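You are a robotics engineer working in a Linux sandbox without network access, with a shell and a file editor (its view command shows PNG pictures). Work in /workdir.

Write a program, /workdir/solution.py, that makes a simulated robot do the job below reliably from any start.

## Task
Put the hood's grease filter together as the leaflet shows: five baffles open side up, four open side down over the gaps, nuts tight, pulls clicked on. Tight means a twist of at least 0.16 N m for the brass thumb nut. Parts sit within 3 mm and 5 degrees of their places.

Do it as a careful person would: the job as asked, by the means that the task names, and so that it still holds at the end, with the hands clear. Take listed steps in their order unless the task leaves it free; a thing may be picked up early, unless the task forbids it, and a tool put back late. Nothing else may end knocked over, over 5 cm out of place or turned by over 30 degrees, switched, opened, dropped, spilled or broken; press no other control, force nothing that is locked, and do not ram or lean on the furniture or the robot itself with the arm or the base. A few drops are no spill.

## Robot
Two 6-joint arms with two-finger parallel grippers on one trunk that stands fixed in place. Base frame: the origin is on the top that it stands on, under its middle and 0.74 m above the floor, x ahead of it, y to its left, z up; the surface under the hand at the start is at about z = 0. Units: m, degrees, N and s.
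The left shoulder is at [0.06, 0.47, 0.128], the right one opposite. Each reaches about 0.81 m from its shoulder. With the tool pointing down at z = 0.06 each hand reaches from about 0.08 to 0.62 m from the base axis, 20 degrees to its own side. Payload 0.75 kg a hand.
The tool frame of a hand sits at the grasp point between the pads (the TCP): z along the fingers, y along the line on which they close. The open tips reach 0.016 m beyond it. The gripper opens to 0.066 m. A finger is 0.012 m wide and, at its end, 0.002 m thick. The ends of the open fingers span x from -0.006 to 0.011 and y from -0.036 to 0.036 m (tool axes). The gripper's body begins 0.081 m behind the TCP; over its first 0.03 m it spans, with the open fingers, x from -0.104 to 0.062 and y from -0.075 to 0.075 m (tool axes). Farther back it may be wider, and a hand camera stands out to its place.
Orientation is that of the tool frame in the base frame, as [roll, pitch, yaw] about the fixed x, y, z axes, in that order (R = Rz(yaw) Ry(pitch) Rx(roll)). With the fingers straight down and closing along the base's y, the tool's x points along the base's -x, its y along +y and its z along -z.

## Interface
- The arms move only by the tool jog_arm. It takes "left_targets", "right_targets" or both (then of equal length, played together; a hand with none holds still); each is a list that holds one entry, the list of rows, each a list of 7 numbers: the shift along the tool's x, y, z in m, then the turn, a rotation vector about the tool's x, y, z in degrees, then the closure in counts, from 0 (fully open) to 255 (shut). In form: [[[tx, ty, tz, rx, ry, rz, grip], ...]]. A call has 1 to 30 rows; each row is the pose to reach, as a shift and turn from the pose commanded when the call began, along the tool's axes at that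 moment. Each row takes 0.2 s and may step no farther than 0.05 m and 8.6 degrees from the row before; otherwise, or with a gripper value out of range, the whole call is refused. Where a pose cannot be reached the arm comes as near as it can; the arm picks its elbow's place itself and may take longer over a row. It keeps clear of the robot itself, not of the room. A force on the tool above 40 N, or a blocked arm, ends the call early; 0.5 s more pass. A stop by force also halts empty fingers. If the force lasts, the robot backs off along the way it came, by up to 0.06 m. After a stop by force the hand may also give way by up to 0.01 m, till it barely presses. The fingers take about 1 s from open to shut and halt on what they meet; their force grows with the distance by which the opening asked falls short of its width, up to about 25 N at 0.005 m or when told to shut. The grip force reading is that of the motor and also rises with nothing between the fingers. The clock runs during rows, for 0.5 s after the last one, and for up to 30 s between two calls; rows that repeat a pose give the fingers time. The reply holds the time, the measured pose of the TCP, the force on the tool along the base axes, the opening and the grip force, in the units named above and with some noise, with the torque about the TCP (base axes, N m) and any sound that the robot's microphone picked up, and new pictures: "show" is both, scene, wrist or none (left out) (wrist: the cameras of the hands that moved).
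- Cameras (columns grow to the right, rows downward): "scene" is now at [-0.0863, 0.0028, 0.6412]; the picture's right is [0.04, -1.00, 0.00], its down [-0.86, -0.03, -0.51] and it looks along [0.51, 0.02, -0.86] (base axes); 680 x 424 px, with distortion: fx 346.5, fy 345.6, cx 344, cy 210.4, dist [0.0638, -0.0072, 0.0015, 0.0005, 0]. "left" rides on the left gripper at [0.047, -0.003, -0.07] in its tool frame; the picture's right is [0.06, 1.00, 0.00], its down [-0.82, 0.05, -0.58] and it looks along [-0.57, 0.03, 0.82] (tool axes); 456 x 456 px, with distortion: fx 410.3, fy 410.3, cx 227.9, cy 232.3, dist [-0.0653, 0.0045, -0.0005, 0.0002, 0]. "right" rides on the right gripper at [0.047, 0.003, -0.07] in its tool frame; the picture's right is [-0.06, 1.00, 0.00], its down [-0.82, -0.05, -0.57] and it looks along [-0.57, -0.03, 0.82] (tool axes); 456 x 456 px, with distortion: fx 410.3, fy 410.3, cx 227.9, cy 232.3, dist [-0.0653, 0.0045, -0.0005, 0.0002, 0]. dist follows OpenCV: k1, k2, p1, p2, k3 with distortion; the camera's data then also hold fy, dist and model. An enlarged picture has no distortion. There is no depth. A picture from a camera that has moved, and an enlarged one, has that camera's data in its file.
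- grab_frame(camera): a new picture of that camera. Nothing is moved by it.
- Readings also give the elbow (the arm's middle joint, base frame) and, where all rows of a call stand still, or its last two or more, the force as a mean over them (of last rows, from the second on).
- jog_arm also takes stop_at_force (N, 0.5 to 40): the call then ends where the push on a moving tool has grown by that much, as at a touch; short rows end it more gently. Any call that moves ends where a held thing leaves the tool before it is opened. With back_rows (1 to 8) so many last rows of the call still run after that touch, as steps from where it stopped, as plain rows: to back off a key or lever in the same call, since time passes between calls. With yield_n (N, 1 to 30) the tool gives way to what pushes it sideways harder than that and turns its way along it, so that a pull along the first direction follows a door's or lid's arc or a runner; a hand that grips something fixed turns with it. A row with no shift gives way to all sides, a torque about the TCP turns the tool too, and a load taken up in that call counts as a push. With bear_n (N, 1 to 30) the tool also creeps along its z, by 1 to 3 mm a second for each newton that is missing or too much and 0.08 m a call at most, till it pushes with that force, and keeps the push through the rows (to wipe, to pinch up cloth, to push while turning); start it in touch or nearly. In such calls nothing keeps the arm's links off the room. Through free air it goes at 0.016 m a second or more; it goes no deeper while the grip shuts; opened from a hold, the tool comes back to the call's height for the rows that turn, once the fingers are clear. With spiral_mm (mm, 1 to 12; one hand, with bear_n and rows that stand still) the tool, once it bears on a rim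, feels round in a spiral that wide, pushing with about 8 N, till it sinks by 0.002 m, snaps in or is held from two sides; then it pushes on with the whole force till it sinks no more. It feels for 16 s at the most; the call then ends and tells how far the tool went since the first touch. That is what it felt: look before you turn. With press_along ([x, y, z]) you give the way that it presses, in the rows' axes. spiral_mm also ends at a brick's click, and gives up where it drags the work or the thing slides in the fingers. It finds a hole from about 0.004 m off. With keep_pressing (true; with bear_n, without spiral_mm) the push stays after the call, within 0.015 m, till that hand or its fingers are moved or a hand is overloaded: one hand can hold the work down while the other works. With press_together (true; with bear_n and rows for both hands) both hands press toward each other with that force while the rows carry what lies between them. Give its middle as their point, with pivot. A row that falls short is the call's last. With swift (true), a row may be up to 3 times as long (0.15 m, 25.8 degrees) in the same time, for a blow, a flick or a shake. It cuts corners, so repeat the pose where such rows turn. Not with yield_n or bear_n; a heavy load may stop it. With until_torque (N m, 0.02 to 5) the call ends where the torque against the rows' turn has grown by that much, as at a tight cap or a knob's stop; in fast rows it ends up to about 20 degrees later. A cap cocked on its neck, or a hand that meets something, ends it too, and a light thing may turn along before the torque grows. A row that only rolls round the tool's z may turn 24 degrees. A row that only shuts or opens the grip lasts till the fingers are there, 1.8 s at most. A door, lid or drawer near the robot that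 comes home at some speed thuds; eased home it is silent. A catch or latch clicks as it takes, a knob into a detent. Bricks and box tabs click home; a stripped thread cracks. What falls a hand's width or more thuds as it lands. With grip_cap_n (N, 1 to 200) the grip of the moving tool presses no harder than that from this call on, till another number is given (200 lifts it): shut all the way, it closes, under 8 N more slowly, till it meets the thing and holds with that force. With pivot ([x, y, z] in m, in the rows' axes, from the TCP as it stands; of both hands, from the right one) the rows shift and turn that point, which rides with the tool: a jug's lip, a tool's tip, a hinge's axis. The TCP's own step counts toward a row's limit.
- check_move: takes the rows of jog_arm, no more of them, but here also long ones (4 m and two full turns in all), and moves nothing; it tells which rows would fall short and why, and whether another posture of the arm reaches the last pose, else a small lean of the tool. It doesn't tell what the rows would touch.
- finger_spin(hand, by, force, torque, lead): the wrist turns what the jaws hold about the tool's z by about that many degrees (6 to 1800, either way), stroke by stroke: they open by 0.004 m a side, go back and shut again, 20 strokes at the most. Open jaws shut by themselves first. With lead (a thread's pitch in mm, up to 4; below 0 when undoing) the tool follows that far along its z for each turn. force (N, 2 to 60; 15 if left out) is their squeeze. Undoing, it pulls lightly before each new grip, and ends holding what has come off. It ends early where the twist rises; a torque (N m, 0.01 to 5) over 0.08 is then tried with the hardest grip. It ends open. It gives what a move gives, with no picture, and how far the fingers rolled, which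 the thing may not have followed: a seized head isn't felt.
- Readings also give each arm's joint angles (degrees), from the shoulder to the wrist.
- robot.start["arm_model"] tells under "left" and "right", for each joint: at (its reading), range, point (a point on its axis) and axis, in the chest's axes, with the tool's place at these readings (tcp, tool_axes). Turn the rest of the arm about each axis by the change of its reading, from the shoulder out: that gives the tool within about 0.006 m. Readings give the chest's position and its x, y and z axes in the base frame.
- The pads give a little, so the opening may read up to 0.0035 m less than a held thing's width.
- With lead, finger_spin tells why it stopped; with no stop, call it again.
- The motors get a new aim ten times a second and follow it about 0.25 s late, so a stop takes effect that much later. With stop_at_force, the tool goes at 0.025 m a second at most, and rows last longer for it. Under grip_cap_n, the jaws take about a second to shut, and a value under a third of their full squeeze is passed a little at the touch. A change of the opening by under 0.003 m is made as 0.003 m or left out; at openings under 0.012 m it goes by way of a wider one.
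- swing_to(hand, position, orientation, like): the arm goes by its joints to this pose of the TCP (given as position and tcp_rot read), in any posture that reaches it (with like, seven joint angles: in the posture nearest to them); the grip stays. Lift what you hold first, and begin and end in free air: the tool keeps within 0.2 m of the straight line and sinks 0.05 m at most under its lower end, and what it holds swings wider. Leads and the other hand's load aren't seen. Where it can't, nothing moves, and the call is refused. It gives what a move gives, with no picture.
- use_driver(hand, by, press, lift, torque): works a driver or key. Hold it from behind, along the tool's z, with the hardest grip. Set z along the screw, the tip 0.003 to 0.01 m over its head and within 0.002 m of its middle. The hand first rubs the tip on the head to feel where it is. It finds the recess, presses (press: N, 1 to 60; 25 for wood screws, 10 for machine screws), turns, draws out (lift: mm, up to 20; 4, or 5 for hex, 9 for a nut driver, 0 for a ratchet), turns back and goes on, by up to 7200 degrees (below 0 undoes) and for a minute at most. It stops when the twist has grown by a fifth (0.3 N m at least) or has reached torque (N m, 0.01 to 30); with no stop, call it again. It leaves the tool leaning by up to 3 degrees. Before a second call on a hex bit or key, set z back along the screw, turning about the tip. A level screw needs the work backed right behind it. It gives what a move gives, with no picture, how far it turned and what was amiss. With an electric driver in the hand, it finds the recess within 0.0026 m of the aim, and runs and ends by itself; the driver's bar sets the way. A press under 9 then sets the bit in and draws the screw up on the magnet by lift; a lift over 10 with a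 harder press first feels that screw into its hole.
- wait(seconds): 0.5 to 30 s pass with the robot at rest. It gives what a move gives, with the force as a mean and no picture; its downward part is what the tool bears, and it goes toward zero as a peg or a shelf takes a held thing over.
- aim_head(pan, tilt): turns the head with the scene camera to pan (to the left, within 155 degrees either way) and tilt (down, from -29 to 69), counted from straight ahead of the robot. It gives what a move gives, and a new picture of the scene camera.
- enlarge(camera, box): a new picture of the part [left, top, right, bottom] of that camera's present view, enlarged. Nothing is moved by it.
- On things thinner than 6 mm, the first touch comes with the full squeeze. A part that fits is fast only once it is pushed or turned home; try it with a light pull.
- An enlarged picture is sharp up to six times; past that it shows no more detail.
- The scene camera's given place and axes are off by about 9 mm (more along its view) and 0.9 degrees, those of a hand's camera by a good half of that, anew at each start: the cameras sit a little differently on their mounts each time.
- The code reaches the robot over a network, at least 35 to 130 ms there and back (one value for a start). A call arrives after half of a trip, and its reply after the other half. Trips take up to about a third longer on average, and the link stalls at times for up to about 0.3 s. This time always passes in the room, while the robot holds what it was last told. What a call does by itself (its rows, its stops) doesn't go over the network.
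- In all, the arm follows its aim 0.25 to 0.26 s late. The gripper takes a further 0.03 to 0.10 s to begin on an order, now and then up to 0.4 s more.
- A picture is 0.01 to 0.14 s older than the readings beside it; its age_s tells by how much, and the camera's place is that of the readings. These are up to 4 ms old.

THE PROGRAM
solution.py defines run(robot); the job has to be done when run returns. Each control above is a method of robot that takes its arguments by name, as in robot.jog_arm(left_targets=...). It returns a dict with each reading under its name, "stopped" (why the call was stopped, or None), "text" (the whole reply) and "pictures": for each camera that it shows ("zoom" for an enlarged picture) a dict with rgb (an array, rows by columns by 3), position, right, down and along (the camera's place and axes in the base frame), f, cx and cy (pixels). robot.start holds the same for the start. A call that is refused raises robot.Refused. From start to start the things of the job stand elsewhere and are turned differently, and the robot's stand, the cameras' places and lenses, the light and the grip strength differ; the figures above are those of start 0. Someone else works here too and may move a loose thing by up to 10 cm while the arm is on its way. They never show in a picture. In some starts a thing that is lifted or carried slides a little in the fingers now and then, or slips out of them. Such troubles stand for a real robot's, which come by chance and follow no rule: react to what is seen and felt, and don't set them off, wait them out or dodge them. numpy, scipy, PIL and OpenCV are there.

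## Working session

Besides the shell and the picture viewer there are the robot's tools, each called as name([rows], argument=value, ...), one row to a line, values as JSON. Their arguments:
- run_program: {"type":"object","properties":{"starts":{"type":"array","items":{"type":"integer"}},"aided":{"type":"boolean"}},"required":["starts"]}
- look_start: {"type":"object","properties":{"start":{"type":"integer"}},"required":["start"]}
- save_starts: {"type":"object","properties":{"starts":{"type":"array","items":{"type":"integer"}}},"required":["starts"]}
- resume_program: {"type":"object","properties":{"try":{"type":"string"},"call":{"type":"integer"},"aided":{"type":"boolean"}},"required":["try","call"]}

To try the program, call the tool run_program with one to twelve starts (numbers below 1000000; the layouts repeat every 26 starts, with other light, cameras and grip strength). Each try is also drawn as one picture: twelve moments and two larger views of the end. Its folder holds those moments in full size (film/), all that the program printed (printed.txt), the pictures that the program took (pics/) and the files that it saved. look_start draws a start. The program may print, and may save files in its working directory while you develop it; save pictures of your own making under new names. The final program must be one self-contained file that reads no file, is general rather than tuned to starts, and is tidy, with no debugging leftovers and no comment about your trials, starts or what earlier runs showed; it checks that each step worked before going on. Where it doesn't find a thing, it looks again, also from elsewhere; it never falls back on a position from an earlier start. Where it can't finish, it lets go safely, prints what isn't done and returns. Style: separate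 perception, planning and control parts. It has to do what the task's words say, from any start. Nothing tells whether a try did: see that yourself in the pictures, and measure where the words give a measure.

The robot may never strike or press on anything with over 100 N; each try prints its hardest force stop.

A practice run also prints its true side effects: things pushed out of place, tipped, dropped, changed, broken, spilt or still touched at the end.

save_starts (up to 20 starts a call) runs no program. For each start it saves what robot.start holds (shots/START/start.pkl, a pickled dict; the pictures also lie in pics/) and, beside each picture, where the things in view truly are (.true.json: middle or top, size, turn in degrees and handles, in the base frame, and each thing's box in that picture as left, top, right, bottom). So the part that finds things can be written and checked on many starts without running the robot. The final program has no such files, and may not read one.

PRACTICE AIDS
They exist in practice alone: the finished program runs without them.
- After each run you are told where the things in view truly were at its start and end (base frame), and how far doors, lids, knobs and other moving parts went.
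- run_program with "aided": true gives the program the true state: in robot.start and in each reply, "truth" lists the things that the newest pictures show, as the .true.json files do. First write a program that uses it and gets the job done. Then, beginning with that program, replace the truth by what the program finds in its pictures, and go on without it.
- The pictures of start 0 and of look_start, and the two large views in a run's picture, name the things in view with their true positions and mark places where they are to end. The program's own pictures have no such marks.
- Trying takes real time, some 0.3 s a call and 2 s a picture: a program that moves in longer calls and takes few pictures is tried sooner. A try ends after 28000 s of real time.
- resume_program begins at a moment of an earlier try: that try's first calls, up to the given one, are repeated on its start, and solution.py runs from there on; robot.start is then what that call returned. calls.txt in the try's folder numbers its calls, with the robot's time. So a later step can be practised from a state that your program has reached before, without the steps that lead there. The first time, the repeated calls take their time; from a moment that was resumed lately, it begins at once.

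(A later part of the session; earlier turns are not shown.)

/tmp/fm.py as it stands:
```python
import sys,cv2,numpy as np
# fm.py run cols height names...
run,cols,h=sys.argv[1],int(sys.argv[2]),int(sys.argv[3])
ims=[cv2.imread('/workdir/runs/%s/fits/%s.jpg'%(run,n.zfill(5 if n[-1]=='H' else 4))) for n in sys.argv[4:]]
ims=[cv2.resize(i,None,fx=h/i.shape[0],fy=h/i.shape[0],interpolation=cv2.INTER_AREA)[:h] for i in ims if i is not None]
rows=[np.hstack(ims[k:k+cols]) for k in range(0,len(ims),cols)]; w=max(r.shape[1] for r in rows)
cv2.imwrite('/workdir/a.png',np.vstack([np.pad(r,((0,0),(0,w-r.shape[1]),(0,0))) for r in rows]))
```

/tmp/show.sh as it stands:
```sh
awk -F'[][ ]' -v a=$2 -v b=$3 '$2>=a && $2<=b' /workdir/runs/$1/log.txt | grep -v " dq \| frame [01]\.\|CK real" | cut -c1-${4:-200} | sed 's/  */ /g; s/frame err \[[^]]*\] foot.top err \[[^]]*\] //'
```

```bash
cd /workdir; cat src/h_arm.py; cat dev/helpers.py | head -150
```

```text
# ======================================================================================
# Control: one arm
# ======================================================================================

class Link:
    """Passes calls to the robot and their readings to the hands, and counts the snaps that are heard."""

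    def __init__(self, robot, hands):
        self.robot, self.hands, self.reply = robot, hands, robot.start
        self.snaps = 0

    def call(self, name, **arguments):
        try:
            reply = getattr(self.robot, name)(**arguments)
        except self.robot.Refused as refusal:
            raise Setback(f"{name} was refused: {refusal}") from refusal
        self.snaps += any(line.startswith("heard") and ("snap" in line or "click" in line)
                          for line in reply["text"].splitlines())
        if "left_position" in reply:
            self.reply = reply
            for hand in self.hands.values():
                hand.read(reply)
        return reply


class Arm:
    """Moves one arm. Its joints are soft and rub, so each command allows for the sag and friction expected.

    `goal` holds the joint angles at which it is meant to be, and `aim` the pose last commanded for them.
    """

    ROW_SHIFT, ROW_TURN, ROW_ROLL = 0.042, 7.4 * DEG, 23 * DEG
    OUT_OF_REACH = "out of reach"

    def __init__(self, link, hand):
        self.link, self.hand, self.side = link, hand, hand.side
        self.closure, self.load = 0, 0.0
        self.bias = np.zeros(6)
        self.lose_track()

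    def softness(self, joints):
        """How far each joint rests beyond its command, and by how much friction can hold it to either side."""
        torques = self.hand.linkage.weight_torques(joints, self.load)
        sag = np.radians([0, 0.133, 0.16, 0.6, 0.6, 0] * torques) + self.bias
        return sag, np.radians([0.13, 0.15 + 0.07 * abs(torques[1]), 0.4, 0.17, 0.25, 0.15])

    def lose_track(self):
        """Guesses the commanded pose from the readings, after a call that went its own way."""
        self.goal = self.hand.joints
        self.aim = self.hand.linkage.tool(self.goal - self.softness(self.goal)[0])
        self.tracked = False

    def regain_track(self):
        """Sets the commanded pose outright. The tool has to be in free air."""
        angles = Rotation.from_matrix(self.aim[:3, :3]).as_euler("xyz", degrees=True)
        reply = self.link.call("swing_to", hand=self.side, position=self.aim[:3, 3].tolist(),
                               orientation=angles.tolist(), like=self.link.reply[self.side + "_joint angles"])
        if reply["stopped"]:
            self.lose_track()
            raise Setback(f"the {self.side} arm stopped: {reply['stopped']}")
        self.tracked = True

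    def _jog(self, steps, **options):
        rows = [[*map(float, step[:3]), *(float(angle) / DEG for angle in step[3:]), self.closure] for step in steps]
        reply = self.link.call("jog_arm", **{self.side + "_targets": [rows]}, **options)
        return reply["stopped"] or (self.OUT_OF_REACH if self.OUT_OF_REACH in reply["text"] else None)

    def _play(self, commands):
        """Sends joint commands as rows."""
        rows = waypoints([self.aim, *map(self.hand.linkage.tool, commands)], 48 * MM, 8.3 * DEG)
        for first in range(0, len(rows), 21):
            poses = rows[first:first + 21]
            stopped = self._jog([offset(inv(self.aim) @ p) for p in poses])
            if stopped:
                self.lose_track()
                trouble = Shortfall if stopped == self.OUT_OF_REACH else Setback
                raise trouble(f"the {self.side} arm stopped: {stopped}")
            self.aim = poses[-1]

    def follow(self, path, pace=1.0):
        """Runs along a list of joint angles, with a gentle start and stop."""
        path = np.vstack([self.goal, *path])
        steps = [gap(a, b) for a, b in itertools.pairwise(map(self.hand.linkage.tool, path))]
        rows = np.cumsum([0] + [1e-6 + max(norm(s[:3]) / self.ROW_SHIFT, norm(s[3:]) / self.ROW_TURN) for s in steps])
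        count = math.ceil(rows[-1] / pace) + 2
        speeds = np.minimum(np.minimum(np.arange(count) + 1, count - np.arange(count)), 3)
        marks = np.cumsum(np.r_[0, speeds]) / speeds.sum() * rows[-1]
        points = np.column_stack([np.interp(marks, rows, angles) for angles in path.T])
        commands = []
        for before, joints in itertools.pairwise(points):
            sag, friction = self.softness(joints)
            commands.append(joints - sag + friction * np.tanh((joints - before) / (0.03 * DEG)))
        self.goal = path[-1]
        self._play(commands)

    def intended(self):
        """The true pose at which the tool is meant to be."""
        return self.hand.links(self.goal)[2]

    def slide(self, *targets, pace=0.5):
        """Moves the tool along straight lines through true poses."""
        poses = waypoints([self.intended(), *targets], 10 * MM, 3 * DEG)
        self.follow([self.hand.joints_for(self.hand.leaned(tool)) for tool in poses], pace)

    def learn_sag(self):
        """Takes in by how much the joints missed their goal. The tool has to be in free air."""
        self.bias += 0.6 * np.clip(self.hand.joints - self.goal, -0.8 * DEG, 0.8 * DEG)
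        self.goal = self.hand.joints

    def settle(self, target):
        """Slides to a pose in free air, and corrects until the readings agree with it."""
        for _ in range(4):
            self.slide(target, pace=0.25)
            miss = gap(target, self.hand.pose())
            self.learn_sag()
            if abs(miss[2]) < 2 * MM and norm(miss[:2]) < 2.5 * MM:
                break

    def roll(self, angle, pace=1.0, **options):
        """Rolls the tool about its own axis. Returns whether it was stopped on the way."""
        count, before = min(math.ceil(abs(angle) / self.ROW_ROLL / pace), 30), self.hand.joints
        stopped = self._jog([np.r_[0, 0, 0, 0, 0, share] for share in np.linspace(0, angle, count + 1)[1:]], **options)
        if stopped:
            self.aim, self.tracked = self.hand.linkage.tool(np.r_[before[:5], self.hand.joints[5]]), False
            self.goal = np.r_[self.goal[:5], self.hand.joints[5]]
        else:
            self.aim = self.aim @ turn(Z, angle)
            self.goal = self.goal + [0, 0, 0, 0, 0, angle]
        return bool(stopped)

    def twist(self):
        """The torque that resists a forward roll, in N m, with the wrist's own friction."""
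        return -float(self.hand.reading[:3, 2] @ self.link.reply[self.side + "_ft_torque"])

    def push(self):
        """The force with which the tool bears down, in N, with the joints' friction."""
        return self.link.reply[self.side + "_force"][2]

    def ask_opening(self, width):
        """Sets the opening that the next rows ask for."""
        self.closure = int(np.clip(round(255 * (1 - width / FULL_OPENING)), 0, 255))

    def open_to(self, width):
        self.ask_opening(width)
        if self._jog([np.zeros(6)]):
            self.lose_track()
import glob,os,sys,time,pickle,traceback,json
from mont import mont
np.set_printoptions(suppress=True,linewidth=200,precision=2)
def mmd(g): return np.r_[g[:3]*1000,g[3:]/DEG].round(1)
def P(T): return '(%.0f %.0f %.1f yaw %.1f tilt %.1f)'%(*T[:3,3]*1000,heading(T)/DEG,math.acos(np.clip(T[2,2],-1,1))/DEG)
def draw(fit,k=1,im=None):
    if im is None: im=cv2.resize(fit.view.rgb,None,fx=k,fy=k,interpolation=cv2.INTER_CUBIC)
    if len(fit.chosen) and hasattr(fit,'found') and len(fit.found)==len(fit.chosen):
        for u,v,f in zip(fit.pixels(fit.unknowns,-0.0003),fit.pixels(fit.unknowns,0.0003),fit.found):
            cv2.line(im,tuple((((u+.5)*k-.5)*16).astype(int)),tuple((((v+.5)*k-.5)*16).astype(int)),(0,255,0) if f>.5 else (255,0,0),1,cv2.LINE_AA,4)
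    return im
def save(name,im): cv2.imwrite(name,np.ascontiguousarray(im[...,::-1]))
NAMES={id(k.shape):k.name.split()[-1] for k in KINDS}
class Dbg:
    quiet=False; n=0; t0=time.time(); calls=0; time=0; file=None; view=None; im=None; name=None; row=0; robot=None; fits=[]; stop=None; truth=[]; truth_at=-1; moves=0; frame=None
class Halt(BaseException): pass
Finder.orderly=False; Thing.pinned=False; Thing.sureness=0.0; Job.setbacks_in_hand=0; Seat.turns=0.0; Finder.lost=[]; Job.troubled=None; Link.snaps=0; Fastening.snaps=0
def log(*a):
    if Dbg.file is None: Dbg.file=open('log.txt','a')
    print('[%d %.0fs]'%(Dbg.calls,Dbg.time),*a,file=Dbg.file,flush=True)
SHARED={k:v for k,v in globals().items() if isinstance(v,(Shape,Kind))}
class _P(pickle.Pickler):
    def persistent_id(self,o):
        if isinstance(o,(Shape,Kind)):
            for k,v in SHARED.items():
                if v is o: return k
        if o is Dbg.robot and o is not None: return 'robot'
        if isinstance(o,np.ndarray) and o.shape==(8000,4,4): return 'meet'
class _U(pickle.Unpickler):
    def persistent_load(self,k):
        if k=='meet': return Planner(type('B',(),{'hands':0})).meeting_poses
        return Dbg.robot if k=='robot' else SHARED[k]
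def checkpoint(job):
    os.makedirs('ck',exist_ok=True)
    w=job.eyes.wide; keep=(w.rgb,w.log,w._maps); w.rgb=w.log=None; w._maps={}
    l=job.eyes.link; r=l.reply; l.reply={k:v for k,v in r.items() if k!='pictures'}
    with open('ck/%04d.pkl'%Dbg.calls,'wb') as f: _P(f).dump(job)
    w.rgb,w.log,w._maps=keep; l.reply=r
def restore(run,call):
    with open('/workdir/runs/%s/ck/%04d.pkl'%(run,call),'rb') as f: state=_U(f).load()
    Dbg.calls=call
    return state
def wrap_method(cls,name,before=None,after=None):
    f0=getattr(cls,name)
    def f(self,*a,**k):
        try:
            if before: before(self,*a,**k)
        except Exception as e: log('HOOKERR',name,repr(e))
        t=time.time(); r=f0(self,*a,**k)
        try:
            if after: after(self,r,time.time()-t,*a,**k)
        except Exception as e: log('HOOKERR',name,repr(e))
        return r
    f.__name__=name; setattr(cls,name,f)
def F(arm): return np.array(arm.link.reply[arm.side+'_force']).round(0)
def instrument(robot,pics=True):
    Dbg.robot=robot
    os.makedirs('fits',exist_ok=True)
    def fitted(self,f,dt,view,camera,body,shape,blockers,start=None):
        if Dbg.quiet: return
        f.name=body.kind.name.split()[-1] if hasattr(body,'kind') else 'fingers'; f.ch=mmd(offset(inv(f.place(np.zeros(6)))@f.place(f.unknowns)))
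        f.im=draw(f) if pics else None
        if Dbg.view is not view.rgb: Dbg.view,Dbg.im,Dbg.name,Dbg.row=view.rgb,view.rgb.copy(),'fits/%04d%s.jpg'%(Dbg.calls,'H' if view.size[0]>460 else ''),0
        Dbg.fits.append(f)
    wrap_method(Belief,'fit',after=fitted)
    def show(f,tag):
        log('   ',tag,'H' if f.view.size[0]>460 else 'w',f.name,'%.2f%s ext %.0f u %.1f'%(f.support,'/p%.2f'%f.pinned*(f.name in('baffle','bar')),f.extent,norm(f.unknowns)),f.ch,'of',' '.join('%.2f/%.0f'%(g.support,g.merit) for g in Dbg.fits),'(#%d)'%([g is f for g in Dbg.fits]+[True]).index(True)); Dbg.fits=[]
        if pics:
            m=(f.im!=f.view.rgb).any(2); Dbg.im[m]=f.im[m]; Dbg.row+=1
            cv2.putText(Dbg.im,'c%d %s %s %.2f'%(Dbg.calls,tag,f.name,f.support),(4,14+13*Dbg.row),0,0.4,(255,255,0),1); cv2.imwrite(Dbg.name,Dbg.im[...,::-1],[cv2.IMWRITE_JPEG_QUALITY,90])
    wrap_method(Belief,'accept',before=lambda self,f:show(f,'ok'))
    def flush(*a,**k):
        if Dbg.fits: show(max(Dbg.fits,key=lambda f:f.merit),'NO')
    for c,n in ((Eyes,'see'),(Eyes,'see_in_all'),(Eyes,'see_from_afar'),(Eyes,'see_fingers'),(Finder,'confirm'),(Finder,'_verify'),(Finder,'in_seat')): wrap_method(c,n,after=flush)
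    wrap_method(Eyes,'bare',before=lambda self,*a:(flush(),setattr(Dbg,'quiet',True)),after=lambda *a:(setattr(Dbg,'fits',[]),setattr(Dbg,'quiet',False)))
    wrap_method(Finder,'_best',before=lambda self,v,t,places,*a:(flush(),log('  try',t.kind.name,P(places[0]))))
    wrap_method(Overhead,'candidates',after=lambda self,r,dt,k,*a:r and log('  cands',k.name,*['%.2f(%.0f %.0f %.0f)'%(s,*p[:2]*1000,y/DEG) for s,p,y in sorted(r,key=lambda c:-c[0])[:9]]))
    c0=Link.call
    def call(self,name,**kw):
        flush()
        try: r=c0(self,name,**kw)
        except Exception as e:
            log('REFUSED',name,e); raise
        Dbg.calls+=1; Dbg.time=r.get('time',Dbg.time)
        if r.get('truth') and name in('enlarge','grab_frame'):
            tr=r['truth']; tr=tr['things'] if isinstance(tr,dict) else tr
            if Dbg.truth_at!=Dbg.moves: Dbg.truth=[]
            Dbg.truth=Dbg.truth+tr; Dbg.truth_at=Dbg.moves
            with open('truth.jsonl','a') as f: f.write(json.dumps([Dbg.calls,[(t['name'],[round(x*1000,1) for x in t['centre']],t['yaw'],t['tilt']) for t in tr]])+'\n')
        if name in('jog_arm','swing_to'): Dbg.moves+=1
        if r.get('stopped'): log('STOPPED',name,r['stopped'])
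        extra=[l for l in r['text'].split('\n') if not l.startswith(('time','left_','right_','chest','head pan','left joints','right joints','stops so far'))]
        if extra and name not in('enlarge','grab_frame','check_move','aim_head','swing_to'): log('TEXT',name,extra)
        return r
    Link.call=call
    def versus(self,r,dt,side,thing,*a,**k):
        if Dbg.truth_at!=Dbg.moves: return
        key=thing.kind.name.split()[-1]; p=thing.pose()[:3,3]*1000
        c=[t for t in Dbg.truth if key in t['name']]
        Dbg.frame=next((t for t in Dbg.truth if 'frame' in t['name']),Dbg.frame)
        if not c or not Dbg.frame: return
        t=min(c,key=lambda t:norm(np.array(t['centre'])*1000-p))
        fe=self.frame.pose()[:3,3]*1000-np.array(Dbg.frame['centre'])*[1000,1000,0]
        z=carry(thing.pose(),thing.shape.corners)[:,2]*1000
        log('  TRUTH',key,'err',(p-np.array(t['centre'])*1000-fe).round(1),'frame err',fe.round(1),'foot/top err',(np.array([z.min(),z.max()])-np.array(t['foot_top_z'])*1000).round(1),'true rel',((np.array(t['centre'])-Dbg.frame['centre'])*1000+[0,0,25]).round(),'yaw',t['yaw'],Dbg.frame['yaw'],'tilt',t['tilt'])
    wrap_method(Skills,'watch',after=versus); wrap_method(Skills,'inspect',after=versus); wrap_method(Fastening,'_stroke',after=lambda self,r,dt,arm,seat,*a:log('  stroke from turns %.2f'%seat.turns,'seated'*int(r)))
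    def world(self,*a,**k):
        for t in self.bench.things: log('  thing',t.kind.name,P(t.pose()) if t.found else 'MISSING')
    wrap_method(Job,'survey',after=world)
    def step(self):
        checkpoint(self); log('CK real %.0f cpu %.0f'%(time.time()-Dbg.t0,time.process_time()),'open',[len(s) for s in self.open_seats()])
        if Dbg.stop and Dbg.stop(self): raise Halt
    for n in ('advance','survey','draw_frame'): wrap_method(Job,n,before=step)
    wrap_method(Job,'calibrate',after=lambda self,r,dt,s:log('calibrated',s,self.bench.belief.mean[self.bench.hands[s].zeros]/DEG,'cam',mmd(self.bench.belief.mean[self.bench.hands[s].camera.block]),'head',mmd(self.bench.belief.mean[self.eyes.head.block])))
    wrap_method(Job,'recover',before=lambda self:(log('SETBACK',sys.exc_info()[1]),setattr(Dbg,'n',Dbg.n+1)))
    wrap_method(Planner,'next_pick',after=lambda self,r,dt,*a:r and log('PICK',r[0].name,'play %.0f'%(r.play*1000),(r[0].place[:2,3]*1000),r[2],P(r[4]),'grip',mmd(offset(inv(r[4])@r[3]@turn(Y,math.pi))),'%.1fs'%dt))
    wrap_method(Planner,'next_move',after=lambda self,r,dt,s,t,seat:log('MOVE',r[0],s,P(r[1][0] if r[0]=='pass' else r[1]),'held',mmd(offset(inv(t.local())@turn(Y,math.pi))),*(['then',mmd(offset(r[1][2]@turn(Y,math.pi)))] if r[0]=='pass' else []),'%.1fs'%dt))
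    wrap_method(Planner,'frame_pull',after=lambda self,r,dt:log('PULL FRAME',r and (r[0],r[2]*1000)))
    wrap_method(Planner,'upright_hand',after=lambda self,r,dt,*a:log('UPRIGHT',r[0],np.degrees(r[1])))
    wrap_method(Thing,'misfit',after=lambda self,r,dt,T:log('  misfit %.1f %.1f'%(r[0]*1000,r[1]*1000),mmd(gap(T,self.pose()))))
    wrap_method(Arm,'learn_sag',before=lambda self:log('  dq',self.side[0],(self.hand.joints-self.goal)/DEG,'bias',self.bias/DEG))
    wrap_method(Arm,'open_to',after=lambda self,r,dt,w:log('  open',self.side[0],'%.0f -> %.1f'%(w*1000,self.hand.opening*1000),F(self),mmd(gap(self.intended(),self.hand.pose()))))
    wrap_method(Arm,'slide',after=lambda self,r,dt,*a,**k:log('  slid',self.side[0],'%.0f'%(self.hand.pose()[2,3]*1000),mmd(gap(a[-1],self.hand.pose())),F(self)))
    wrap_method(Arm,'roll',after=lambda self,r,dt,a,*b,**k:a>0 and log('  roll %.0f'%(self.goal[5]/DEG),'twist %.2f'%self.twist(),'z %.1f'%(self.hand.pose()[2,3]*1000),'w %.1f'%(self.hand.opening*1000),F(self),'STOP'*r))
    wrap_method(Fastening,'_tighten',after=lambda self,r,dt,*a:log('  tightened %.2f'%r,'friction %.2f'%a[2]))
def force_drops(share,seed):
    '''practice only: lets some parts fall during the lift or the carry'''
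    rng=np.random.default_rng(seed); st=dict(mode=None,side=None,travel=False,last=None)
    def arm(self,r,dt,side,thing,grip):
        st['mode']=None
        if rng.random()<share*(0.3 if thing is st['last'] else 1.5 if thing.kind in(BARS,PULLS) else 1) and thing.kind is not EDGEWISE: st.update(mode='lift' if rng.random()<0.4 else 'carry',side=side,last=thing)
    wrap_method(Skills,'_close_on',after=arm)
    wrap_method(Skills,'_let_go',before=lambda *a:st.update(mode=None))
    wrap_method(Skills,'travel',before=lambda *a:st.update(travel=True),after=lambda *a:st.update(travel=False))
    c1=Link.call
    def call(self,name,**kw):
        key='%s_targets'%st['side']
        if st['mode'] and name=='jog_arm' and key in kw and len(kw[key][0])>4 and kw[key][0][0][6]==255 and (st['mode']=='lift' or st['travel']):
            rows=[list(r) for r in kw[key][0]]; n=len(rows); k=int(n*(rng.uniform(0.6,0.95) if st['mode']=='lift' else rng.uniform(0.25,0.9)))
            rows=(rows+[list(rows[-1]) for _ in range(3)])[:k+3]
            for r in rows[k:]: r[6]=95
            log('FORCED DROP',st['mode'],k,'of',n); st.update(mode=None,travel=False)
            c1(self,name,**{key:[rows]}); r=c1(self,name,**{key:[[[0,0,0,0,0,0,255]]]}); r['stopped']='the held thing left the tool (forced)'
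            return r
        return c1(self,name,**kw)
    Link.call=call
def dev_run(robot,resume=None,stop=None,drops=0):
    instrument(robot); Dbg.stop=stop
    if drops: force_drops(drops,int(os.getcwd().split('start')[-1]))
    try:
```

```bash
cd /workdir; sh /tmp/show.sh 040_start218 826 856 220; echo; sh /tmp/show.sh 040_start225 722 745 220
```

```text
[827 1239s] ok w pull 0.87 ext 55 u 1.3 [ 0.9 -0.1 -0.2 -0. 0. 0. ] of 0.87/26 (#0)
[827 1239s] ok H pull 0.86 ext 58 u 1.7 [-0.3 -0.2 0.4 0. 0.1 -0. ] of 0.86/26 (#0)
[827 1239s] ok w pull 0.88 ext 55 u 0.3 [ 0.9 -0.2 -0.5 -0.5 0.5 -0.7] of 0.88/27 (#0)
[827 1239s] ok H pull 0.86 ext 55 u 2.1 [-0.7 0.1 1. 1.2 1.1 -0.3] of 0.86/24 (#0)
[827 1239s] ok H pull 0.88 ext 50 u 0.6 [ 0.4 -0.9 -0.7 3.2 1.8 -0.3] of 0.88/25 (#0)
[827 1239s] ok w pull 0.84 ext 56 u 2.0 [-0. 1.1 1.3 -1.1 -0.3 0.3] of 0.84/23 (#0)
[827 1239s] misfit 0.5 0.3 [ 0.5 0.1 0.3 -0.1 0.1 -0. ]
[827 1239s] TRUTH pull err [-1. 0.2 0.4] true rel [ 4. -135. 43.] yaw 121.0 -89.0 tilt 0
[827 1239s] UPRIGHT right [-168. 168.]
[830 1243s] slid r 89 [-0.2 0.3 0.9 -0. 0.1 -0.2] [-0. 1. 3.]
[832 1244s] slid r 80 [-0.2 0.7 0. -0.1 0. -0.2] [-0. 1. 3.]
[833 1246s] slid r 75 [ 0.5 0.1 1.9 0.1 -0. -0.2] [1. 2. 8.]
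[834 1247s] slid r 75 [ 0.4 0. 1.8 0.3 -0.1 -0.2] [ 2. 2. 10.]
[835 1248s] slid r 75 [-0.1 -0.8 1.6 0.3 -0.2 -0.2] [ 1. -0. 12.]
[836 1249s] TEXT jog_arm ['heard: snap']
[836 1249s] slid r 74 [ 0.2 -0.6 0.5 0.3 -0.1 -0.2] [ 2. 3. 15.]
[837 1250s] slid r 87 [ 0.7 -2. -1.4 -0.1 0.1 0. ] [ 1. 2. -3.]
[838 1252s] slid r 103 [ 0.6 -1.1 -2. -0. 0.1 0. ] [ 1. 1. -3.]
[838 1252s] PICK pull play 14 [ 0. 135.] right (193 -350 13.2 yaw -151.8 tilt 96.6) grip [ 7.5 0. -4. -0. 120. 0. ] 0.7s
[840 1255s] try pull (193 -350 13.2 yaw -151.8 tilt 96.6)
[840 1255s] NO w pull 0.49 ext 110 u 1.4 [-2.2 -1.6 2.9 -4.2 4.4 6. ] of 0.49/11 0.47/1 (#0)
[840 1255s] SETBACK the pull isn't where it was
[841 1257s] slid r 149 [ 0.3 -0.3 -0.4 0.1 0.1 -0.2] [-2. -0. -2.]
[845 1262s] cands pull 0.79(181 -345 0) 0.57(339 -81 0) 0.50(565 -108 0) 0.46(564 -122 0) 0.38(562 -93 0) 0.37(238 -543 0) 0.32(214 -612 0) 0.31(214 -590 0) 0.28(223 -569 0)
[846 1262s] try pull (186 -350 14.0 yaw 0.0 tilt 0.0)
[846 1262s] NO H pull 0.66 ext 87 u 1.2 [-0.9 1.5 -2.5 -2.7 5.6 8.7] of 0.46/4 0.51/13 0.56/13 0.46/6 0.51/7 0.41/-5 0.66/23 0.37/-8 0.48/7 0.45/-4 (#6)
[846 1262s] try pull (189 -352 14.0 yaw -55.8 tilt 0.0)
[846 1262s] ok H pull 0.69 ext 94 u 1.4 [ 0.3 -0.8 -0.4 -13.3 6.9 8.9] of 0.54/7 0.47/7 0.51/10 0.51/15 0.47/8 0.43/1 0.38/-5 0.69/28 0.71/23 0.51/13 (#7)
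[846 1262s] PICK pull play 14 [ 0. 135.] right (194 -352 12.0 yaw -133.5 tilt 95.7) grip [ 7.5 -0. -4. -0. 120. 0. ] 0.6s
[848 1268s] try pull (194 -352 12.0 yaw -133.5 tilt 95.7)
[848 1268s] ok w pull 0.63 ext 109 u 2.2 [-5.1 0. 5.4 -3.9 0.1 -3.1] of 0.63/24 0.45/-0 (#0)
[849 1270s] slid r 40 [-0.6 -0.6 -0.7 0.2 0. -0.2] [ 0. -0. 2.]
[850 1270s] ok w pull 0.56 ext 115 u 1.8 [ 0.6 0.2 -1.4 0.1 0.2 0.6] of 0.56/19 0.54/17 (#0)
[851 1272s] slid r 20 [ 3.3 -2.1 5. 0.1 -0. -1.4] [ 3. -7. 36.]
[852 1273s] STOPPED jog_arm stopped in row 3 (right hand): the force on the tool passed its limit at 50 N (the readings are from after the stop); the commanded pose is now the measured one
[852 1273s] TEXT jog_arm ['stopped in row 3 (right hand): the force on the tool passed its limit at 50 N (the readings are from after the stop); the commanded pose is now the measured one']
[852 1273s] SETBACK the right arm stopped: stopped in row 3 (right hand): the force on the tool passed its limit at 50 N (the readings are from after the stop); the commanded pose is now the measured one
[853 1275s] slid r 104 [-0.5 0.8 -1.2 0.1 0.1 0.4] [ 0. -0. -3.]

[722 1058s] STOPPED jog_arm stopped in row 29 (left hand): the torque grew by the amount asked; the commanded pose is now the measured one
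[722 1058s] TEXT jog_arm ['stopped in row 29 (left hand): the torque grew by the amount asked; the commanded pose is now the measured one']
[722 1058s] roll 114 twist 0.06 z 58.6 w 23.9 [ 4. -2. 4.] STOP
[722 1058s] stroke from turns 5.25 seated
[723 1059s] open l 36 -> 35.7 [ 1. -1. 1.] [ 0.4 0.9 -1.6 0.1 -0.1 0.1]
[724 1060s] slid l 86 [-1. -0.4 5.7 -0.1 -0.7 0.1] [ 1. -0. -3.]
[728 1065s] slid l 56 [-2. 0.3 -1.6 0.3 -0.2 0.1] [ 1. -1. 2.]
[729 1066s] open l 0 -> 24.1 [-2. 2. 1.] [ 0.6 1.4 -1.3 -0. 0.2 0.3]
[730 1067s] roll -149 twist 0.32 z 54.7 w 24.4 [-1. 1. 3.] 
[731 1068s] tightened 0.29 friction 0.03
[732 1069s] open l 36 -> 36.3 [ 2. -1. 2.] [-0.4 0.5 -1.9 0. 0.2 -0.1]
[733 1070s] slid l 102 [-1.3 0.9 -3.2 0.2 0.3 0.2] [ 0. -0. -3.]
[735 1070s] ok w nut 0.80 ext 92 u 2.6 [-1.4 0.9 0.1 -0. -0. 0. ] of 0.80/34 (#0)
[735 1070s] ok H nut 0.84 ext 76 u 0.9 [-0.1 -0.1 -0.2 0. 0. -0. ] of 0.84/35 (#0)
[735 1070s] ok w nut 0.82 ext 92 u 0.6 [-1.5 0.7 0.2 -1.8 -0.4 -1.6] of 0.82/40 (#0)
[735 1070s] ok H nut 0.86 ext 75 u 0.8 [-0. -0.1 -0.2 0.3 0.1 -0.2] of 0.86/35 (#0)
[735 1070s] ok H nut 0.86 ext 76 u 0.4 [-0.2 0.7 -1.5 1. 0.7 -0. ] of 0.86/37 (#0)
[735 1070s] ok w nut 0.81 ext 93 u 1.9 [-1.4 0.1 1.5 -1.5 -0.5 -1.3] of 0.81/37 (#0)
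[735 1070s] misfit 1.5 -0.0 [-1.3 0.6 -0. -0. -0. -0. ]
[735 1070s] TRUTH nut err [-0.4 1.1 0.3] true rel [118. 102. 40.] yaw 150.0 -89.0 tilt 0
[735 1070s] PICK thumb nut play 14 [-121. 100.] right (46 -285 6.4 yaw 15.0 tilt 0.4) grip [ 8.7 -0. 11. 0. 22.5 0. ] 0.6s
[738 1080s] try thumb nut (46 -285 6.4 yaw 15.0 tilt 0.4)
[738 1080s] ok w nut 0.58 ext 85 u 0.5 [-0. -0.7 -0.3 -0.1 0.2 0. ] of 0.58/17 0.34/-4 (#0)
[739 1082s] slid r 43 [-0.4 -1. -1.5 -0.1 0. 0.3] [1. 0. 3.]
[740 1082s] ok w nut 0.95 ext 78 u 0.7 [ 0.1 -0. 0.4 0. -0.1 0. ] of 0.95/44 (#0)
[741 1084s] slid r 18 [ 1.6 -1.4 0.2 -0.3 -0. 0. ] [ 6. -0. 20.]
[742 1085s] STOPPED jog_arm stopped in row 1 (right hand): the force on the tool passed its limit at 40 N (the readings are from after the stop); the commanded pose is now the measured one
[742 1085s] TEXT jog_arm ['stopped in row 1 (right hand): the force on the tool passed its limit at 40 N (the readings are from after the stop); the commanded pose is now the measured one']
[742 1085s] open r 0 -> 23.3 [0. 1. 2.] [0. 0. 0. 0. 0. 0.]
[743 1087s] slid r 104 [ 0.1 -0.8 -0.8 -0.3 0.3 0.6] [-0. 0. -4.]
[744 1087s] ok w nut 0.97 ext 59 u 1.2 [ 0.7 -0.4 0.1 0.1 -0.1 0. ] of 0.97/33 (#0)
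[744 1087s] TRUTH nut err [-0.6 -0.9 0.6] true rel [-283. -345. 93.] yaw 128.0 -89.0 tilt 0
[744 1087s] MOVE seat right (207 154 47.2 yaw -73.8 tilt 0.1) held [ 9.2 0.4 11. -0.1 22.7 -0. ] 0.6s
```

```bash
cd /workdir; sh /tmp/show.sh 040_start212 975 1110 200 | grep -E "PICK|MOVE|misfit|TRUTH|SETBACK|slid|open" | head -120
```

```text
[975 1467s] slid r 69 [-1.2 1.1 -3.4 -0.3 0. -0. ] [ 0. 0. -0.]
[977 1467s] TRUTH pull err [-2. -0.9 2. ] true rel [ -6. 137. 52.] yaw 56.0 -88.0 tilt 3
[977 1467s] misfit 2.5 -2.9 [-2.2 1.2 -2.9 -0.3 0.1 -0. ]
[978 1470s] slid r 70 [-0.5 -0.6 -2.4 -0.5 0.2 0. ] [-1. -0. -3.]
[979 1470s] TRUTH pull err [-2.3 -0.3 2. ] true rel [ -5. 135. 53.] yaw 56.0 -88.0 tilt 3
[979 1470s] misfit 1.5 -1.9 [-1.4 -0.2 -1.9 -0.5 0.1 0. ]
[980 1471s] slid r 75 [0.7 0.4 2.7 0.4 0.1 0.1] [ 7. 14. 0.]
[981 1471s] TRUTH pull err [-1.2 -0.2 1.8] true rel [ -4. 136. 58.] yaw 56.0 -88.0 tilt 4
[981 1471s] misfit 1.2 2.8 [0.7 0.9 2.8 0.4 0. 0.1]
[982 1473s] slid r 71 [ 1.3 -2.6 -1.8 -0.5 0. 0.1] [-3. -8. -2.]
[983 1473s] TRUTH pull err [-1.1 -0.3 2.4] true rel [ -4. 133. 53.] yaw 56.0 -88.0 tilt 3
[983 1473s] misfit 2.4 -1.6 [ 0.7 -2.2 -1.6 -0.4 -0. 0.1]
[984 1475s] slid r 70 [ 2.2 1.2 8.1 0.7 -0.2 -0.2] [ 2. 4. 10.]
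[985 1475s] TRUTH pull err [-1.9 -0.4 2.3] true rel [ -2. 137. 52.] yaw 56.0 -88.0 tilt 3
[985 1475s] misfit 2.7 8.4 [ 1.9 1.7 8.4 0.6 -0.2 -0.3]
[987 1481s] slid r 70 [ 1. 2.1 8.3 0.8 -0.3 -0.3] [ 6. 12. 2.]
[988 1481s] TRUTH pull err [-1.4 -1.1 2.6] true rel [ -4. 138. 52.] yaw 57.0 -88.0 tilt 2
[988 1481s] misfit 1.7 8.6 [ 0.4 2. 8.6 -1.4 0.9 -0.4]
[988 1481s] misfit 1.7 8.6 [ 0.4 2. 8.6 -1.4 0.9 -0.4]
[989 1483s] slid r 79 [ 0.3 0.2 1.6 0.2 -0.2 0. ] [ 2. 2. -2.]
[990 1483s] TRUTH pull err [-1.9 -0.8 1.9] true rel [ -4. 136. 62.] yaw 57.0 -88.0 tilt 1
[991 1485s] slid r 75 [ 1.6 0.8 2.2 0.1 0. -0.4] [ 5. 10. 0.]
[993 1485s] TRUTH pull err [-1.8 -0.5 2.5] true rel [ -4. 135. 57.] yaw 57.0 -88.0 tilt 4
[993 1485s] misfit 1.3 2.5 [ 0.9 0.8 2.5 0.2 -0. -0.4]
[994 1487s] slid r 70 [ 1.3 0.3 -2. 0.1 -0.1 -0.1] [ 6. 12. -0.]
[995 1487s] TRUTH pull err [-2.1 -0.9 2.1] true rel [ -4. 135. 53.] yaw 57.0 -88.0 tilt 4
[995 1487s] misfit 0.8 -1.9 [ 0.6 0.4 -1.9 0.2 -0.1 -0. ]
[996 1489s] slid r 69 [ 1.5 0.9 8.1 0.5 -0.2 0.1] [ 2. 3. 10.]
[997 1489s] TRUTH pull err [-1.8 -1.2 2.5] true rel [ -4. 136. 52.] yaw 58.0 -88.0 tilt 1
[997 1489s] misfit 0.7 8.5 [ 0.8 1.1 8.5 -2.6 1.2 0.1]
[999 1497s] slid r 64 [0. 0.8 3. 0.4 0. 0.1] [ 5. 11. -1.]
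[1000 1497s] TRUTH pull err [-2.1 -0.9 2.4] true rel [ -5. 135. 47.] yaw 59.0 -88.0 tilt 0
[1000 1497s] misfit 0.9 3.5 [-0.4 0.4 3.5 -3.1 1.6 0.1]
[1000 1497s] misfit 0.9 3.5 [-0.4 0.4 3.5 -3.1 1.6 0.1]
[1001 1499s] slid r 77 [ 0.2 -0.4 -0.2 -0.3 0.3 0. ] [ 0. 0. -4.]
[1002 1499s] TRUTH pull err [-2.3 -1. 2.3] true rel [ -5. 134. 60.] yaw 59.0 -88.0 tilt 1
[1003 1501s] slid r 73 [ 1.4 0.2 1.3 -0. -0.1 -0.2] [ 5. 12. -1.]
[1005 1501s] TRUTH pull err [-2.5 -1.6 2.8] true rel [ -2. 138. 56.] yaw 59.0 -88.0 tilt 4
[1005 1501s] misfit 0.8 1.8 [ 0.8 0.3 1.8 0.1 -0.1 -0.3]
[1006 1503s] slid r 72 [ 0.8 -0.1 -0.2 -0.1 -0.3 0.2] [4. 5. 0.]
[1007 1503s] TRUTH pull err [-1.7 -0.9 2.2] true rel [ -3. 137. 55.] yaw 59.0 -88.0 tilt 4
[1007 1503s] misfit 0.5 0.3 [ 0.5 0. 0.3 0.1 -0.3 0.1]
[1008 1505s] slid r 69 [ 0.4 2.1 8.3 1. -0.3 0.2] [ 1. 2. 10.]
[1009 1505s] TRUTH pull err [-2.5 -1.9 2.9] true rel [ -3. 140. 52.] yaw 60.0 -88.0 tilt 1
[1009 1505s] misfit 1.6 9.0 [-0.3 2. 9. -1.9 1.2 0.1]
[1011 1513s] slid r 70 [ 2.1 1.1 8.8 0.7 -0.5 0.1] [4. 8. 2.]
[1012 1513s] TRUTH pull err [-2.9 -2. 3.2] true rel [ -1. 139. 52.] yaw 60.0 -88.0 tilt 3
[1012 1513s] misfit 1.7 9.3 [ 1.3 1. 9.3 0.3 -0.3 0. ]
[1012 1513s] misfit 1.7 9.3 [ 1.3 1. 9.3 0.3 -0.3 0. ]
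[1013 1515s] slid r 75 [ 0.1 -1.9 -1.6 -0.3 0.2 -0.1] [ 1. 0. -4.]
[1014 1515s] TRUTH pull err [-1.9 -1.3 3.3] true rel [ -4. 135. 58.] yaw 60.0 -88.0 tilt 2
[1015 1517s] slid r 72 [ 0.9 -0.4 0.2 -0.2 0.1 0.1] [ 6. 11. -1.]
[1017 1517s] TRUTH pull err [-2.9 -1.7 2.5] true rel [ -3. 136. 55.] yaw 60.0 -88.0 tilt 3
[1017 1517s] misfit 0.7 0.5 [-0. -0.6 0.5 -0.3 0.2 0. ]
[1018 1519s] slid r 69 [ 1.2 1.3 8.5 0.6 -0.2 -0. ] [-0. -3. 9.]
[1019 1519s] TRUTH pull err [-2.2 -1.5 3.1] true rel [ -3. 138. 52.] yaw 60.0 -88.0 tilt 3
[1019 1519s] misfit 1.9 9.2 [ 0.7 1.7 9.2 0.5 -0.2 -0. ]
[1021 1526s] slid r 69 [ 0.8 2.8 8.8 1. -0.5 0.2] [2. 8. 3.]
[1022 1526s] TRUTH pull err [-2.9 -2.7 3.8] true rel [ -3. 140. 52.] yaw 61.0 -88.0 tilt 3
[1022 1526s] misfit 2.4 9.8 [ 0. 2.4 9.8 -0.3 0.2 0.1]
[1022 1526s] misfit 2.4 9.8 [ 0. 2.4 9.8 -0.3 0.2 0.1]
[1023 1528s] slid r 75 [-0.5 -1. -1.4 -0.5 0.2 0.1] [ 1. 0. -4.]
[1023 1528s] SETBACK the pull doesn't go into its seat
[1024 1529s] slid r 103 [-1.6 -0.1 -2.2 -0.2 0.2 0.5] [ 0. -1. -3.]
[1024 1529s] MOVE seat right (325 98 42.9 yaw 62.5 tilt 0.1) held [ 0.9 -0.2 14.4 0.2 -31.8 -0.2] 0.6s
[1026 1531s] TRUTH pull err [-1.9 -2.4 3.2] true rel [ -4. 139. 88.] yaw 61.0 -88.0 tilt 3
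[1027 1533s] slid r 74 [-0.4 0.7 2.5 0.4 0.1 0.3] [1. 2. 2.]
[1029 1533s] TRUTH pull err [-3. -2.5 3.1] true rel [ -4. 138. 57.] yaw 61.0 -88.0 tilt 4
[1029 1533s] misfit 1.3 3.2 [-1.1 0.7 3.2 0.5 0. 0.2]
[1030 1535s] slid r 72 [ 0. -0.6 0.7 -0. 0.2 -0.2] [-2. -4. 1.]
[1031 1535s] TRUTH pull err [-2.8 -2.5 3.3] true rel [ -4. 137. 55.] yaw 60.0 -88.0 tilt 3
[1031 1535s] misfit 1.0 1.3 [-0.9 -0.4 1.3 0. 0.2 -0.1]
[1032 1537s] slid r 70 [ 1.1 2.3 9.2 0.7 -0.5 0. ] [-1. -2. 9.]
[1033 1537s] TRUTH pull err [-2.2 -2.5 3.7] true rel [ -3. 140. 52.] yaw 61.0 -88.0 tilt 2
[1033 1537s] misfit 2.9 9.8 [ 0.7 2.6 9.8 0.6 -0.5 0. ]
[1035 1544s] slid r 69 [ 2.1 3. 8.8 1.1 -0.4 -0.1] [4. 9. 3.]
[1036 1544s] TRUTH pull err [-2.7 -2.4 3.6] true rel [ -2. 140. 52.] yaw 61.0 -88.0 tilt 1
[1036 1544s] misfit 2.0 9.7 [ 1.2 2.7 9.7 -3.3 2.1 -0.3]
[1036 1544s] misfit 2.0 9.7 [ 1.2 2.7 9.7 -3.3 2.1 -0.3]
[1037 1546s] slid r 72 [ 0.2 -1.1 -4.4 -0.7 0.2 0.3] [-0. 0. -4.]
[1038 1546s] TRUTH pull err [-2.9 -2.8 3.5] true rel [ -4. 136. 55.] yaw 61.0 -88.0 tilt 2
[1039 1548s] slid r 69 [ 1.3 -0.2 -1.7 0.1 0. 0. ] [ 4. 8. -1.]
[1041 1548s] TRUTH pull err [-3.5 -2.2 3.3] true rel [ -3. 136. 52.] yaw 61.0 -88.0 tilt 3
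[1041 1548s] misfit 0.2 -1.6 [ 0.2 0.1 -1.6 0.1 0. -0.2]
[1042 1550s] slid r 69 [ 1.5 1.6 8.9 0.6 -0.6 0.1] [-1. -3. 9.]
[1043 1550s] TRUTH pull err [-3.9 -2.4 3.3] true rel [ -2. 138. 52.] yaw 62.0 -88.0 tilt 3
[1043 1550s] misfit 2.2 9.3 [ 0.7 1.9 9.3 0.5 -0.5 0. ]
[1045 1557s] slid r 69 [ 1.5 2.5 8.7 0.7 -0.5 0.2] [2. 6. 3.]
[1046 1557s] TRUTH pull err [-3.7 -2.9 3.2] true rel [ -2. 139. 52.] yaw 62.0 -88.0 tilt 1
[1046 1557s] misfit 2.0 9.2 [ 1. 2.4 9.2 -2.4 1.1 -0. ]
[1046 1557s] misfit 2.0 9.2 [ 1. 2.4 9.2 -2.4 1.1 -0. ]
[1047 1559s] slid r 72 [ 0. -0.8 -3.7 -0.8 0.3 0.1] [ 2. 2. -3.]
[1048 1559s] TRUTH pull err [-3.7 -3.3 3.3] true rel [ -4. 136. 56.] yaw 62.0 -88.0 tilt 1
[1049 1560s] slid r 69 [-0.7 0.6 -2.3 -0.5 0.2 0.2] [ 5. 8. -1.]
[1051 1560s] TRUTH pull err [-4.5 -2.4 3.1] true rel [ -2. 139. 52.] yaw 62.0 -88.0 tilt 3
[1051 1560s] misfit 1.4 -1.9 [-1.3 0.5 -1.9 -0.4 0.2 0.1]
[1052 1563s] slid r 70 [ 1.1 -0.2 -1.3 -0.2 -0. 0.2] [ 4. 9. -2.]
[1053 1563s] TRUTH pull err [-2.7 -3.1 2.7] true rel [ -1. 139. 54.] yaw 62.0 -88.0 tilt 3
[1053 1563s] misfit 1.9 -0.3 [ 1.8 -0.2 -0.3 -0.1 -0.2 -0.1]
[1054 1564s] slid r 69 [ 1. -0.9 -1.7 -0.1 -0.1 -0.2] [ 4. 9. -2.]
[1055 1564s] TRUTH pull err [-3.1 -3.7 2.7] true rel [ -2. 139. 53.] yaw 62.0 -88.0 tilt 3
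[1055 1564s] misfit 0.9 -1.3 [ 0.3 -0.8 -1.3 -0. -0.1 -0.3]
[1056 1566s] slid r 69 [ 1.2 1.2 8.9 0.6 -0.5 0.2] [-1. -2. 9.]
[1057 1566s] TRUTH pull err [-3.4 -3.5 2.5] true rel [ -1. 141. 53.] yaw 63.0 -88.0 tilt 4
[1057 1566s] misfit 2.0 9.6 [ 1.1 1.4 9.5 0.6 -0.6 0. ]
[1059 1573s] slid r 69 [ 1.3 1.6 9. 1. -0.3 0.2] [3. 6. 1.]
[1060 1573s] TRUTH pull err [-3.7 -3.2 3.4] true rel [ -1. 141. 52.] yaw 63.0 -88.0 tilt 3
[1060 1573s] misfit 1.7 9.5 [ 0.8 1.7 9.5 -0.5 0.6 0.1]
[1060 1573s] misfit 1.7 9.5 [ 0.8 1.7 9.5 -0.5 0.6 0.1]
[1061 1575s] slid r 75 [ 0.7 -1.2 -1.3 -0.5 0.2 0. ] [ 0. 1. -4.]
[1062 1575s] TRUTH pull err [-3.4 -3.5 3.3] true rel [ -2. 138. 58.] yaw 63.0 -88.0 tilt 1
[1063 1576s] slid r 70 [ 1.6 -0. -0.5 -0.1 -0.1 -0.2] [ 3. 8. -2.]
[1065 1576s] TRUTH pull err [-3.3 -3.1 3.1] true rel [ -2. 138. 54.] yaw 62.0 -88.0 tilt 4
[1065 1576s] misfit 0.9 0.1 [ 0.9 0. 0.1 -0. -0.1 -0.3]
[1066 1579s] slid r 70 [-0.4 0.3 -0.9 0.1 0. 0.3] [ 2. 5. -1.]
[1067 1579s] TRUTH pull err [-3. -3.7 2.7] true rel [ -4. 139. 54.] yaw 63.0 -88.0 tilt 4
[1067 1579s] misfit 0.9 -0.3 [-0.8 0.4 -0.3 0.2 0. 0.1]
[1068 1581s] slid r 69 [ 0.4 2. 8.7 0.9 -0.3 0.2] [-2. -2. 9.]
[1069 1581s] TRUTH pull err [-3.2 -2.9 3.4] true rel [ -3. 140. 52.] yaw 63.0 -88.0 tilt 3
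[1069 1581s] misfit 2.4 9.5 [-0.1 2.2 9.5 0.9 -0.2 0.2]
```

```bash
cd /workdir; sh /tmp/show.sh 040_start212 955 985 200 | head -70; sed -n 1,400p runs/040_start212/log.txt >/dev/null; grep -E "^\[(97[0-9]|10[0-9][0-9]) " runs/040_start212/log.txt | grep TRUTH | sed 's/  */ /g' | cut -c1-130 | awk 'NR%6==1'; python3 /tmp/fm.py 040_start212 3 400 977 993H 1022 1048 1051H 1069
```

```text
[956 1438s] slid r 81 [ 1.2 -0.7 1. -0.1 -0.1 0.4] [1. 1. 2.]
[957 1439s] slid r 75 [ 1.2 -0. 1.6 0. -0.2 -0.1] [1. 0. 6.]
[958 1440s] slid r 74 [ 1.2 -0. 1.4 0. -0.1 -0.1] [2. 2. 9.]
[959 1442s] slid r 74 [ 0.9 -0.2 1.3 -0.1 -0.1 0. ] [-0. 1. 12.]
[960 1443s] slid r 74 [ 0.9 -0.4 1.1 -0.1 -0.1 0. ] [ 2. 0. 17.]
[961 1444s] TEXT jog_arm ['heard: snap']
[961 1444s] slid r 73 [ 0.9 -0.2 0.4 0. -0.1 0. ] [ 2. 2. 18.]
[962 1446s] slid r 86 [ 0.2 -1.3 -1.7 -0.3 0.1 -0.1] [ 0. -0. -4.]
[963 1447s] slid r 103 [ 0.1 -1.5 -1.9 -0.3 0.2 -0.1] [ 0. 0. -3.]
[963 1447s] PICK pull play 14 [ 0. 135.] right (524 -312 14.6 yaw 15.0 tilt 1.8) grip [ 1. 0. 16.7 -0. -15. -0. ] 0.7s
[965 1450s] try pull (524 -312 14.6 yaw 15.0 tilt 1.8)
[965 1450s] ok w pull 0.87 ext 62 u 0.9 [-0.5 1. -0.2 -0.5 0.7 -0. ] of 0.87/29 0.44/6 (#0)
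[966 1452s] slid r 60 [-0.3 -1. -0.6 0. 0.2 -0.2] [-3. -1. 2.]
[967 1452s] ok w pull 0.89 ext 69 u 0.8 [-0. -0. 0.2 -0.1 0.5 -0. ] of 0.89/35 (#0)
[968 1454s] slid r 31 [ 0.2 0.1 -0.3 0. 0. 0.1] [-6. -3. 1.]
[969 1455s] open r 0 -> 22.1 [-5. -2. -1.] [ 0.6 0.3 -0. 0.1 -0. 0.1]
[970 1457s] slid r 102 [-0.3 -0.6 -2.9 -0.2 0.5 -0.1] [ 1. 1. -4.]
[971 1457s] ok w pull 0.93 ext 49 u 1.2 [-0.8 0. 0.7 -0.1 0.6 0. ] of 0.93/26 (#0)
[971 1457s] TRUTH pull err [1.7 1.4 1.8] true rel [ 190. -277. 85.] yaw 8.0 -88.0 tilt 1
[971 1457s] MOVE seat right (324 98 42.9 yaw 62.5 tilt 0.1) held [ 1.9 -0. 15.7 0.1 -15.6 -0. ] 0.5s
[974 1465s] ok w pull 0.87 ext 49 u 0.7 [-0.1 0. 0.1 0. 0.1 -0. ] of 0.87/23 (#0)
[974 1465s] TRUTH pull err [-1.5 0.2 1.5] true rel [ -5. 139. 91.] yaw 56.0 -88.0 tilt 4
[975 1467s] slid r 69 [-1.2 1.1 -3.4 -0.3 0. -0. ] [ 0. 0. -0.]
[976 1467s] ok w pull 0.91 ext 49 u 0.5 [-0.1 0. 0. 0. 0.1 -0. ] of 0.91/26 (#0)
[977 1467s] NO H pull 0.00 ext 2 u 0.0 [0. 0. 0. 0. 0. 0.] of 0.00/-1 0.00/-1 0.00/-1 (#0)
[977 1467s] TRUTH pull err [-2. -0.9 2. ] true rel [ -6. 137. 52.] yaw 56.0 -88.0 tilt 3
[977 1467s] misfit 2.5 -2.9 [-2.2 1.2 -2.9 -0.3 0.1 -0. ]
[978 1470s] slid r 70 [-0.5 -0.6 -2.4 -0.5 0.2 0. ] [-1. -0. -3.]
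[979 1470s] ok w pull 0.93 ext 49 u 0.4 [-0. 0. 0. 0. 0. -0.] of 0.93/27 (#0)
[979 1470s] TRUTH pull err [-2.3 -0.3 2. ] true rel [ -5. 135. 53.] yaw 56.0 -88.0 tilt 3
[979 1470s] misfit 1.5 -1.9 [-1.4 -0.2 -1.9 -0.5 0.1 0. ]
[980 1471s] slid r 75 [0.7 0.4 2.7 0.4 0.1 0.1] [ 7. 14. 0.]
[981 1471s] ok w pull 0.91 ext 49 u 0.3 [-0. 0. 0. 0. 0. 0.] of 0.91/26 (#0)
[981 1471s] TRUTH pull err [-1.2 -0.2 1.8] true rel [ -4. 136. 58.] yaw 56.0 -88.0 tilt 4
[981 1471s] misfit 1.2 2.8 [0.7 0.9 2.8 0.4 0. 0.1]
[982 1473s] slid r 71 [ 1.3 -2.6 -1.8 -0.5 0. 0.1] [-3. -8. -2.]
[983 1473s] ok w pull 0.91 ext 49 u 0.2 [-0. 0. 0. 0. 0. 0.] of 0.91/26 (#0)
[983 1473s] TRUTH pull err [-1.1 -0.3 2.4] true rel [ -4. 133. 53.] yaw 56.0 -88.0 tilt 3
[983 1473s] misfit 2.4 -1.6 [ 0.7 -2.2 -1.6 -0.4 -0. 0.1]
[984 1475s] slid r 70 [ 2.2 1.2 8.1 0.7 -0.2 -0.2] [ 2. 4. 10.]
[985 1475s] ok w pull 0.90 ext 49 u 0.6 [-0. 0. 0. -0. 0.1 -0. ] of 0.90/25 (#0)
[985 1475s] TRUTH pull err [-1.9 -0.4 2.3] true rel [ -2. 137. 52.] yaw 56.0 -88.0 tilt 3
[985 1475s] misfit 2.7 8.4 [ 1.9 1.7 8.4 0.6 -0.2 -0.3]
[971 1457s] TRUTH pull err [1.7 1.4 1.8] frame err [ 3.2 2.4 -0.1] foot/top err [1.3 1.9] true rel [ 190. -277. 85.] yaw 8.0 -88.0
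[1005 1501s] TRUTH pull err [-2.5 -1.6 2.8] frame err [ 3.4 2.3 -0.1] foot/top err [3.7 1.7] true rel [ -2. 138. 56.] yaw 59.0 -88
[1019 1519s] TRUTH pull err [-2.2 -1.5 3.1] frame err [ 3.5 2.3 -0.1] foot/top err [3. 2.1] true rel [ -3. 138. 52.] yaw 60.0 -88.
[1036 1544s] TRUTH pull err [-2.7 -2.4 3.6] frame err [ 3.6 2.4 -0.1] foot/top err [3.1 3.7] true rel [ -2. 140. 52.] yaw 61.0 -88
[1051 1560s] TRUTH pull err [-4.5 -2.4 3.1] frame err [ 3.5 2.3 -0.1] foot/top err [3. 2.1] true rel [ -2. 139. 52.] yaw 62.0 -88.
[1065 1576s] TRUTH pull err [-3.3 -3.1 3.1] frame err [ 3.4 2.4 -0.1] foot/top err [4. 2.] true rel [ -2. 138. 54.] yaw 62.0 -88.0
[1097 1625s] TRUTH pull err [-0.9 -1.4 -0.2] frame err [ 3.4 2.3 -0.1] foot/top err [-0.8 -0. ] true rel [-208. 39. 90.] yaw 120.0[ WARN:0@0.009] global loadsave.cpp:275 findDecoder imread_('/workdir/runs/040_start212/fits/0977.jpg'): can't open/read file: check file path/integrity
```

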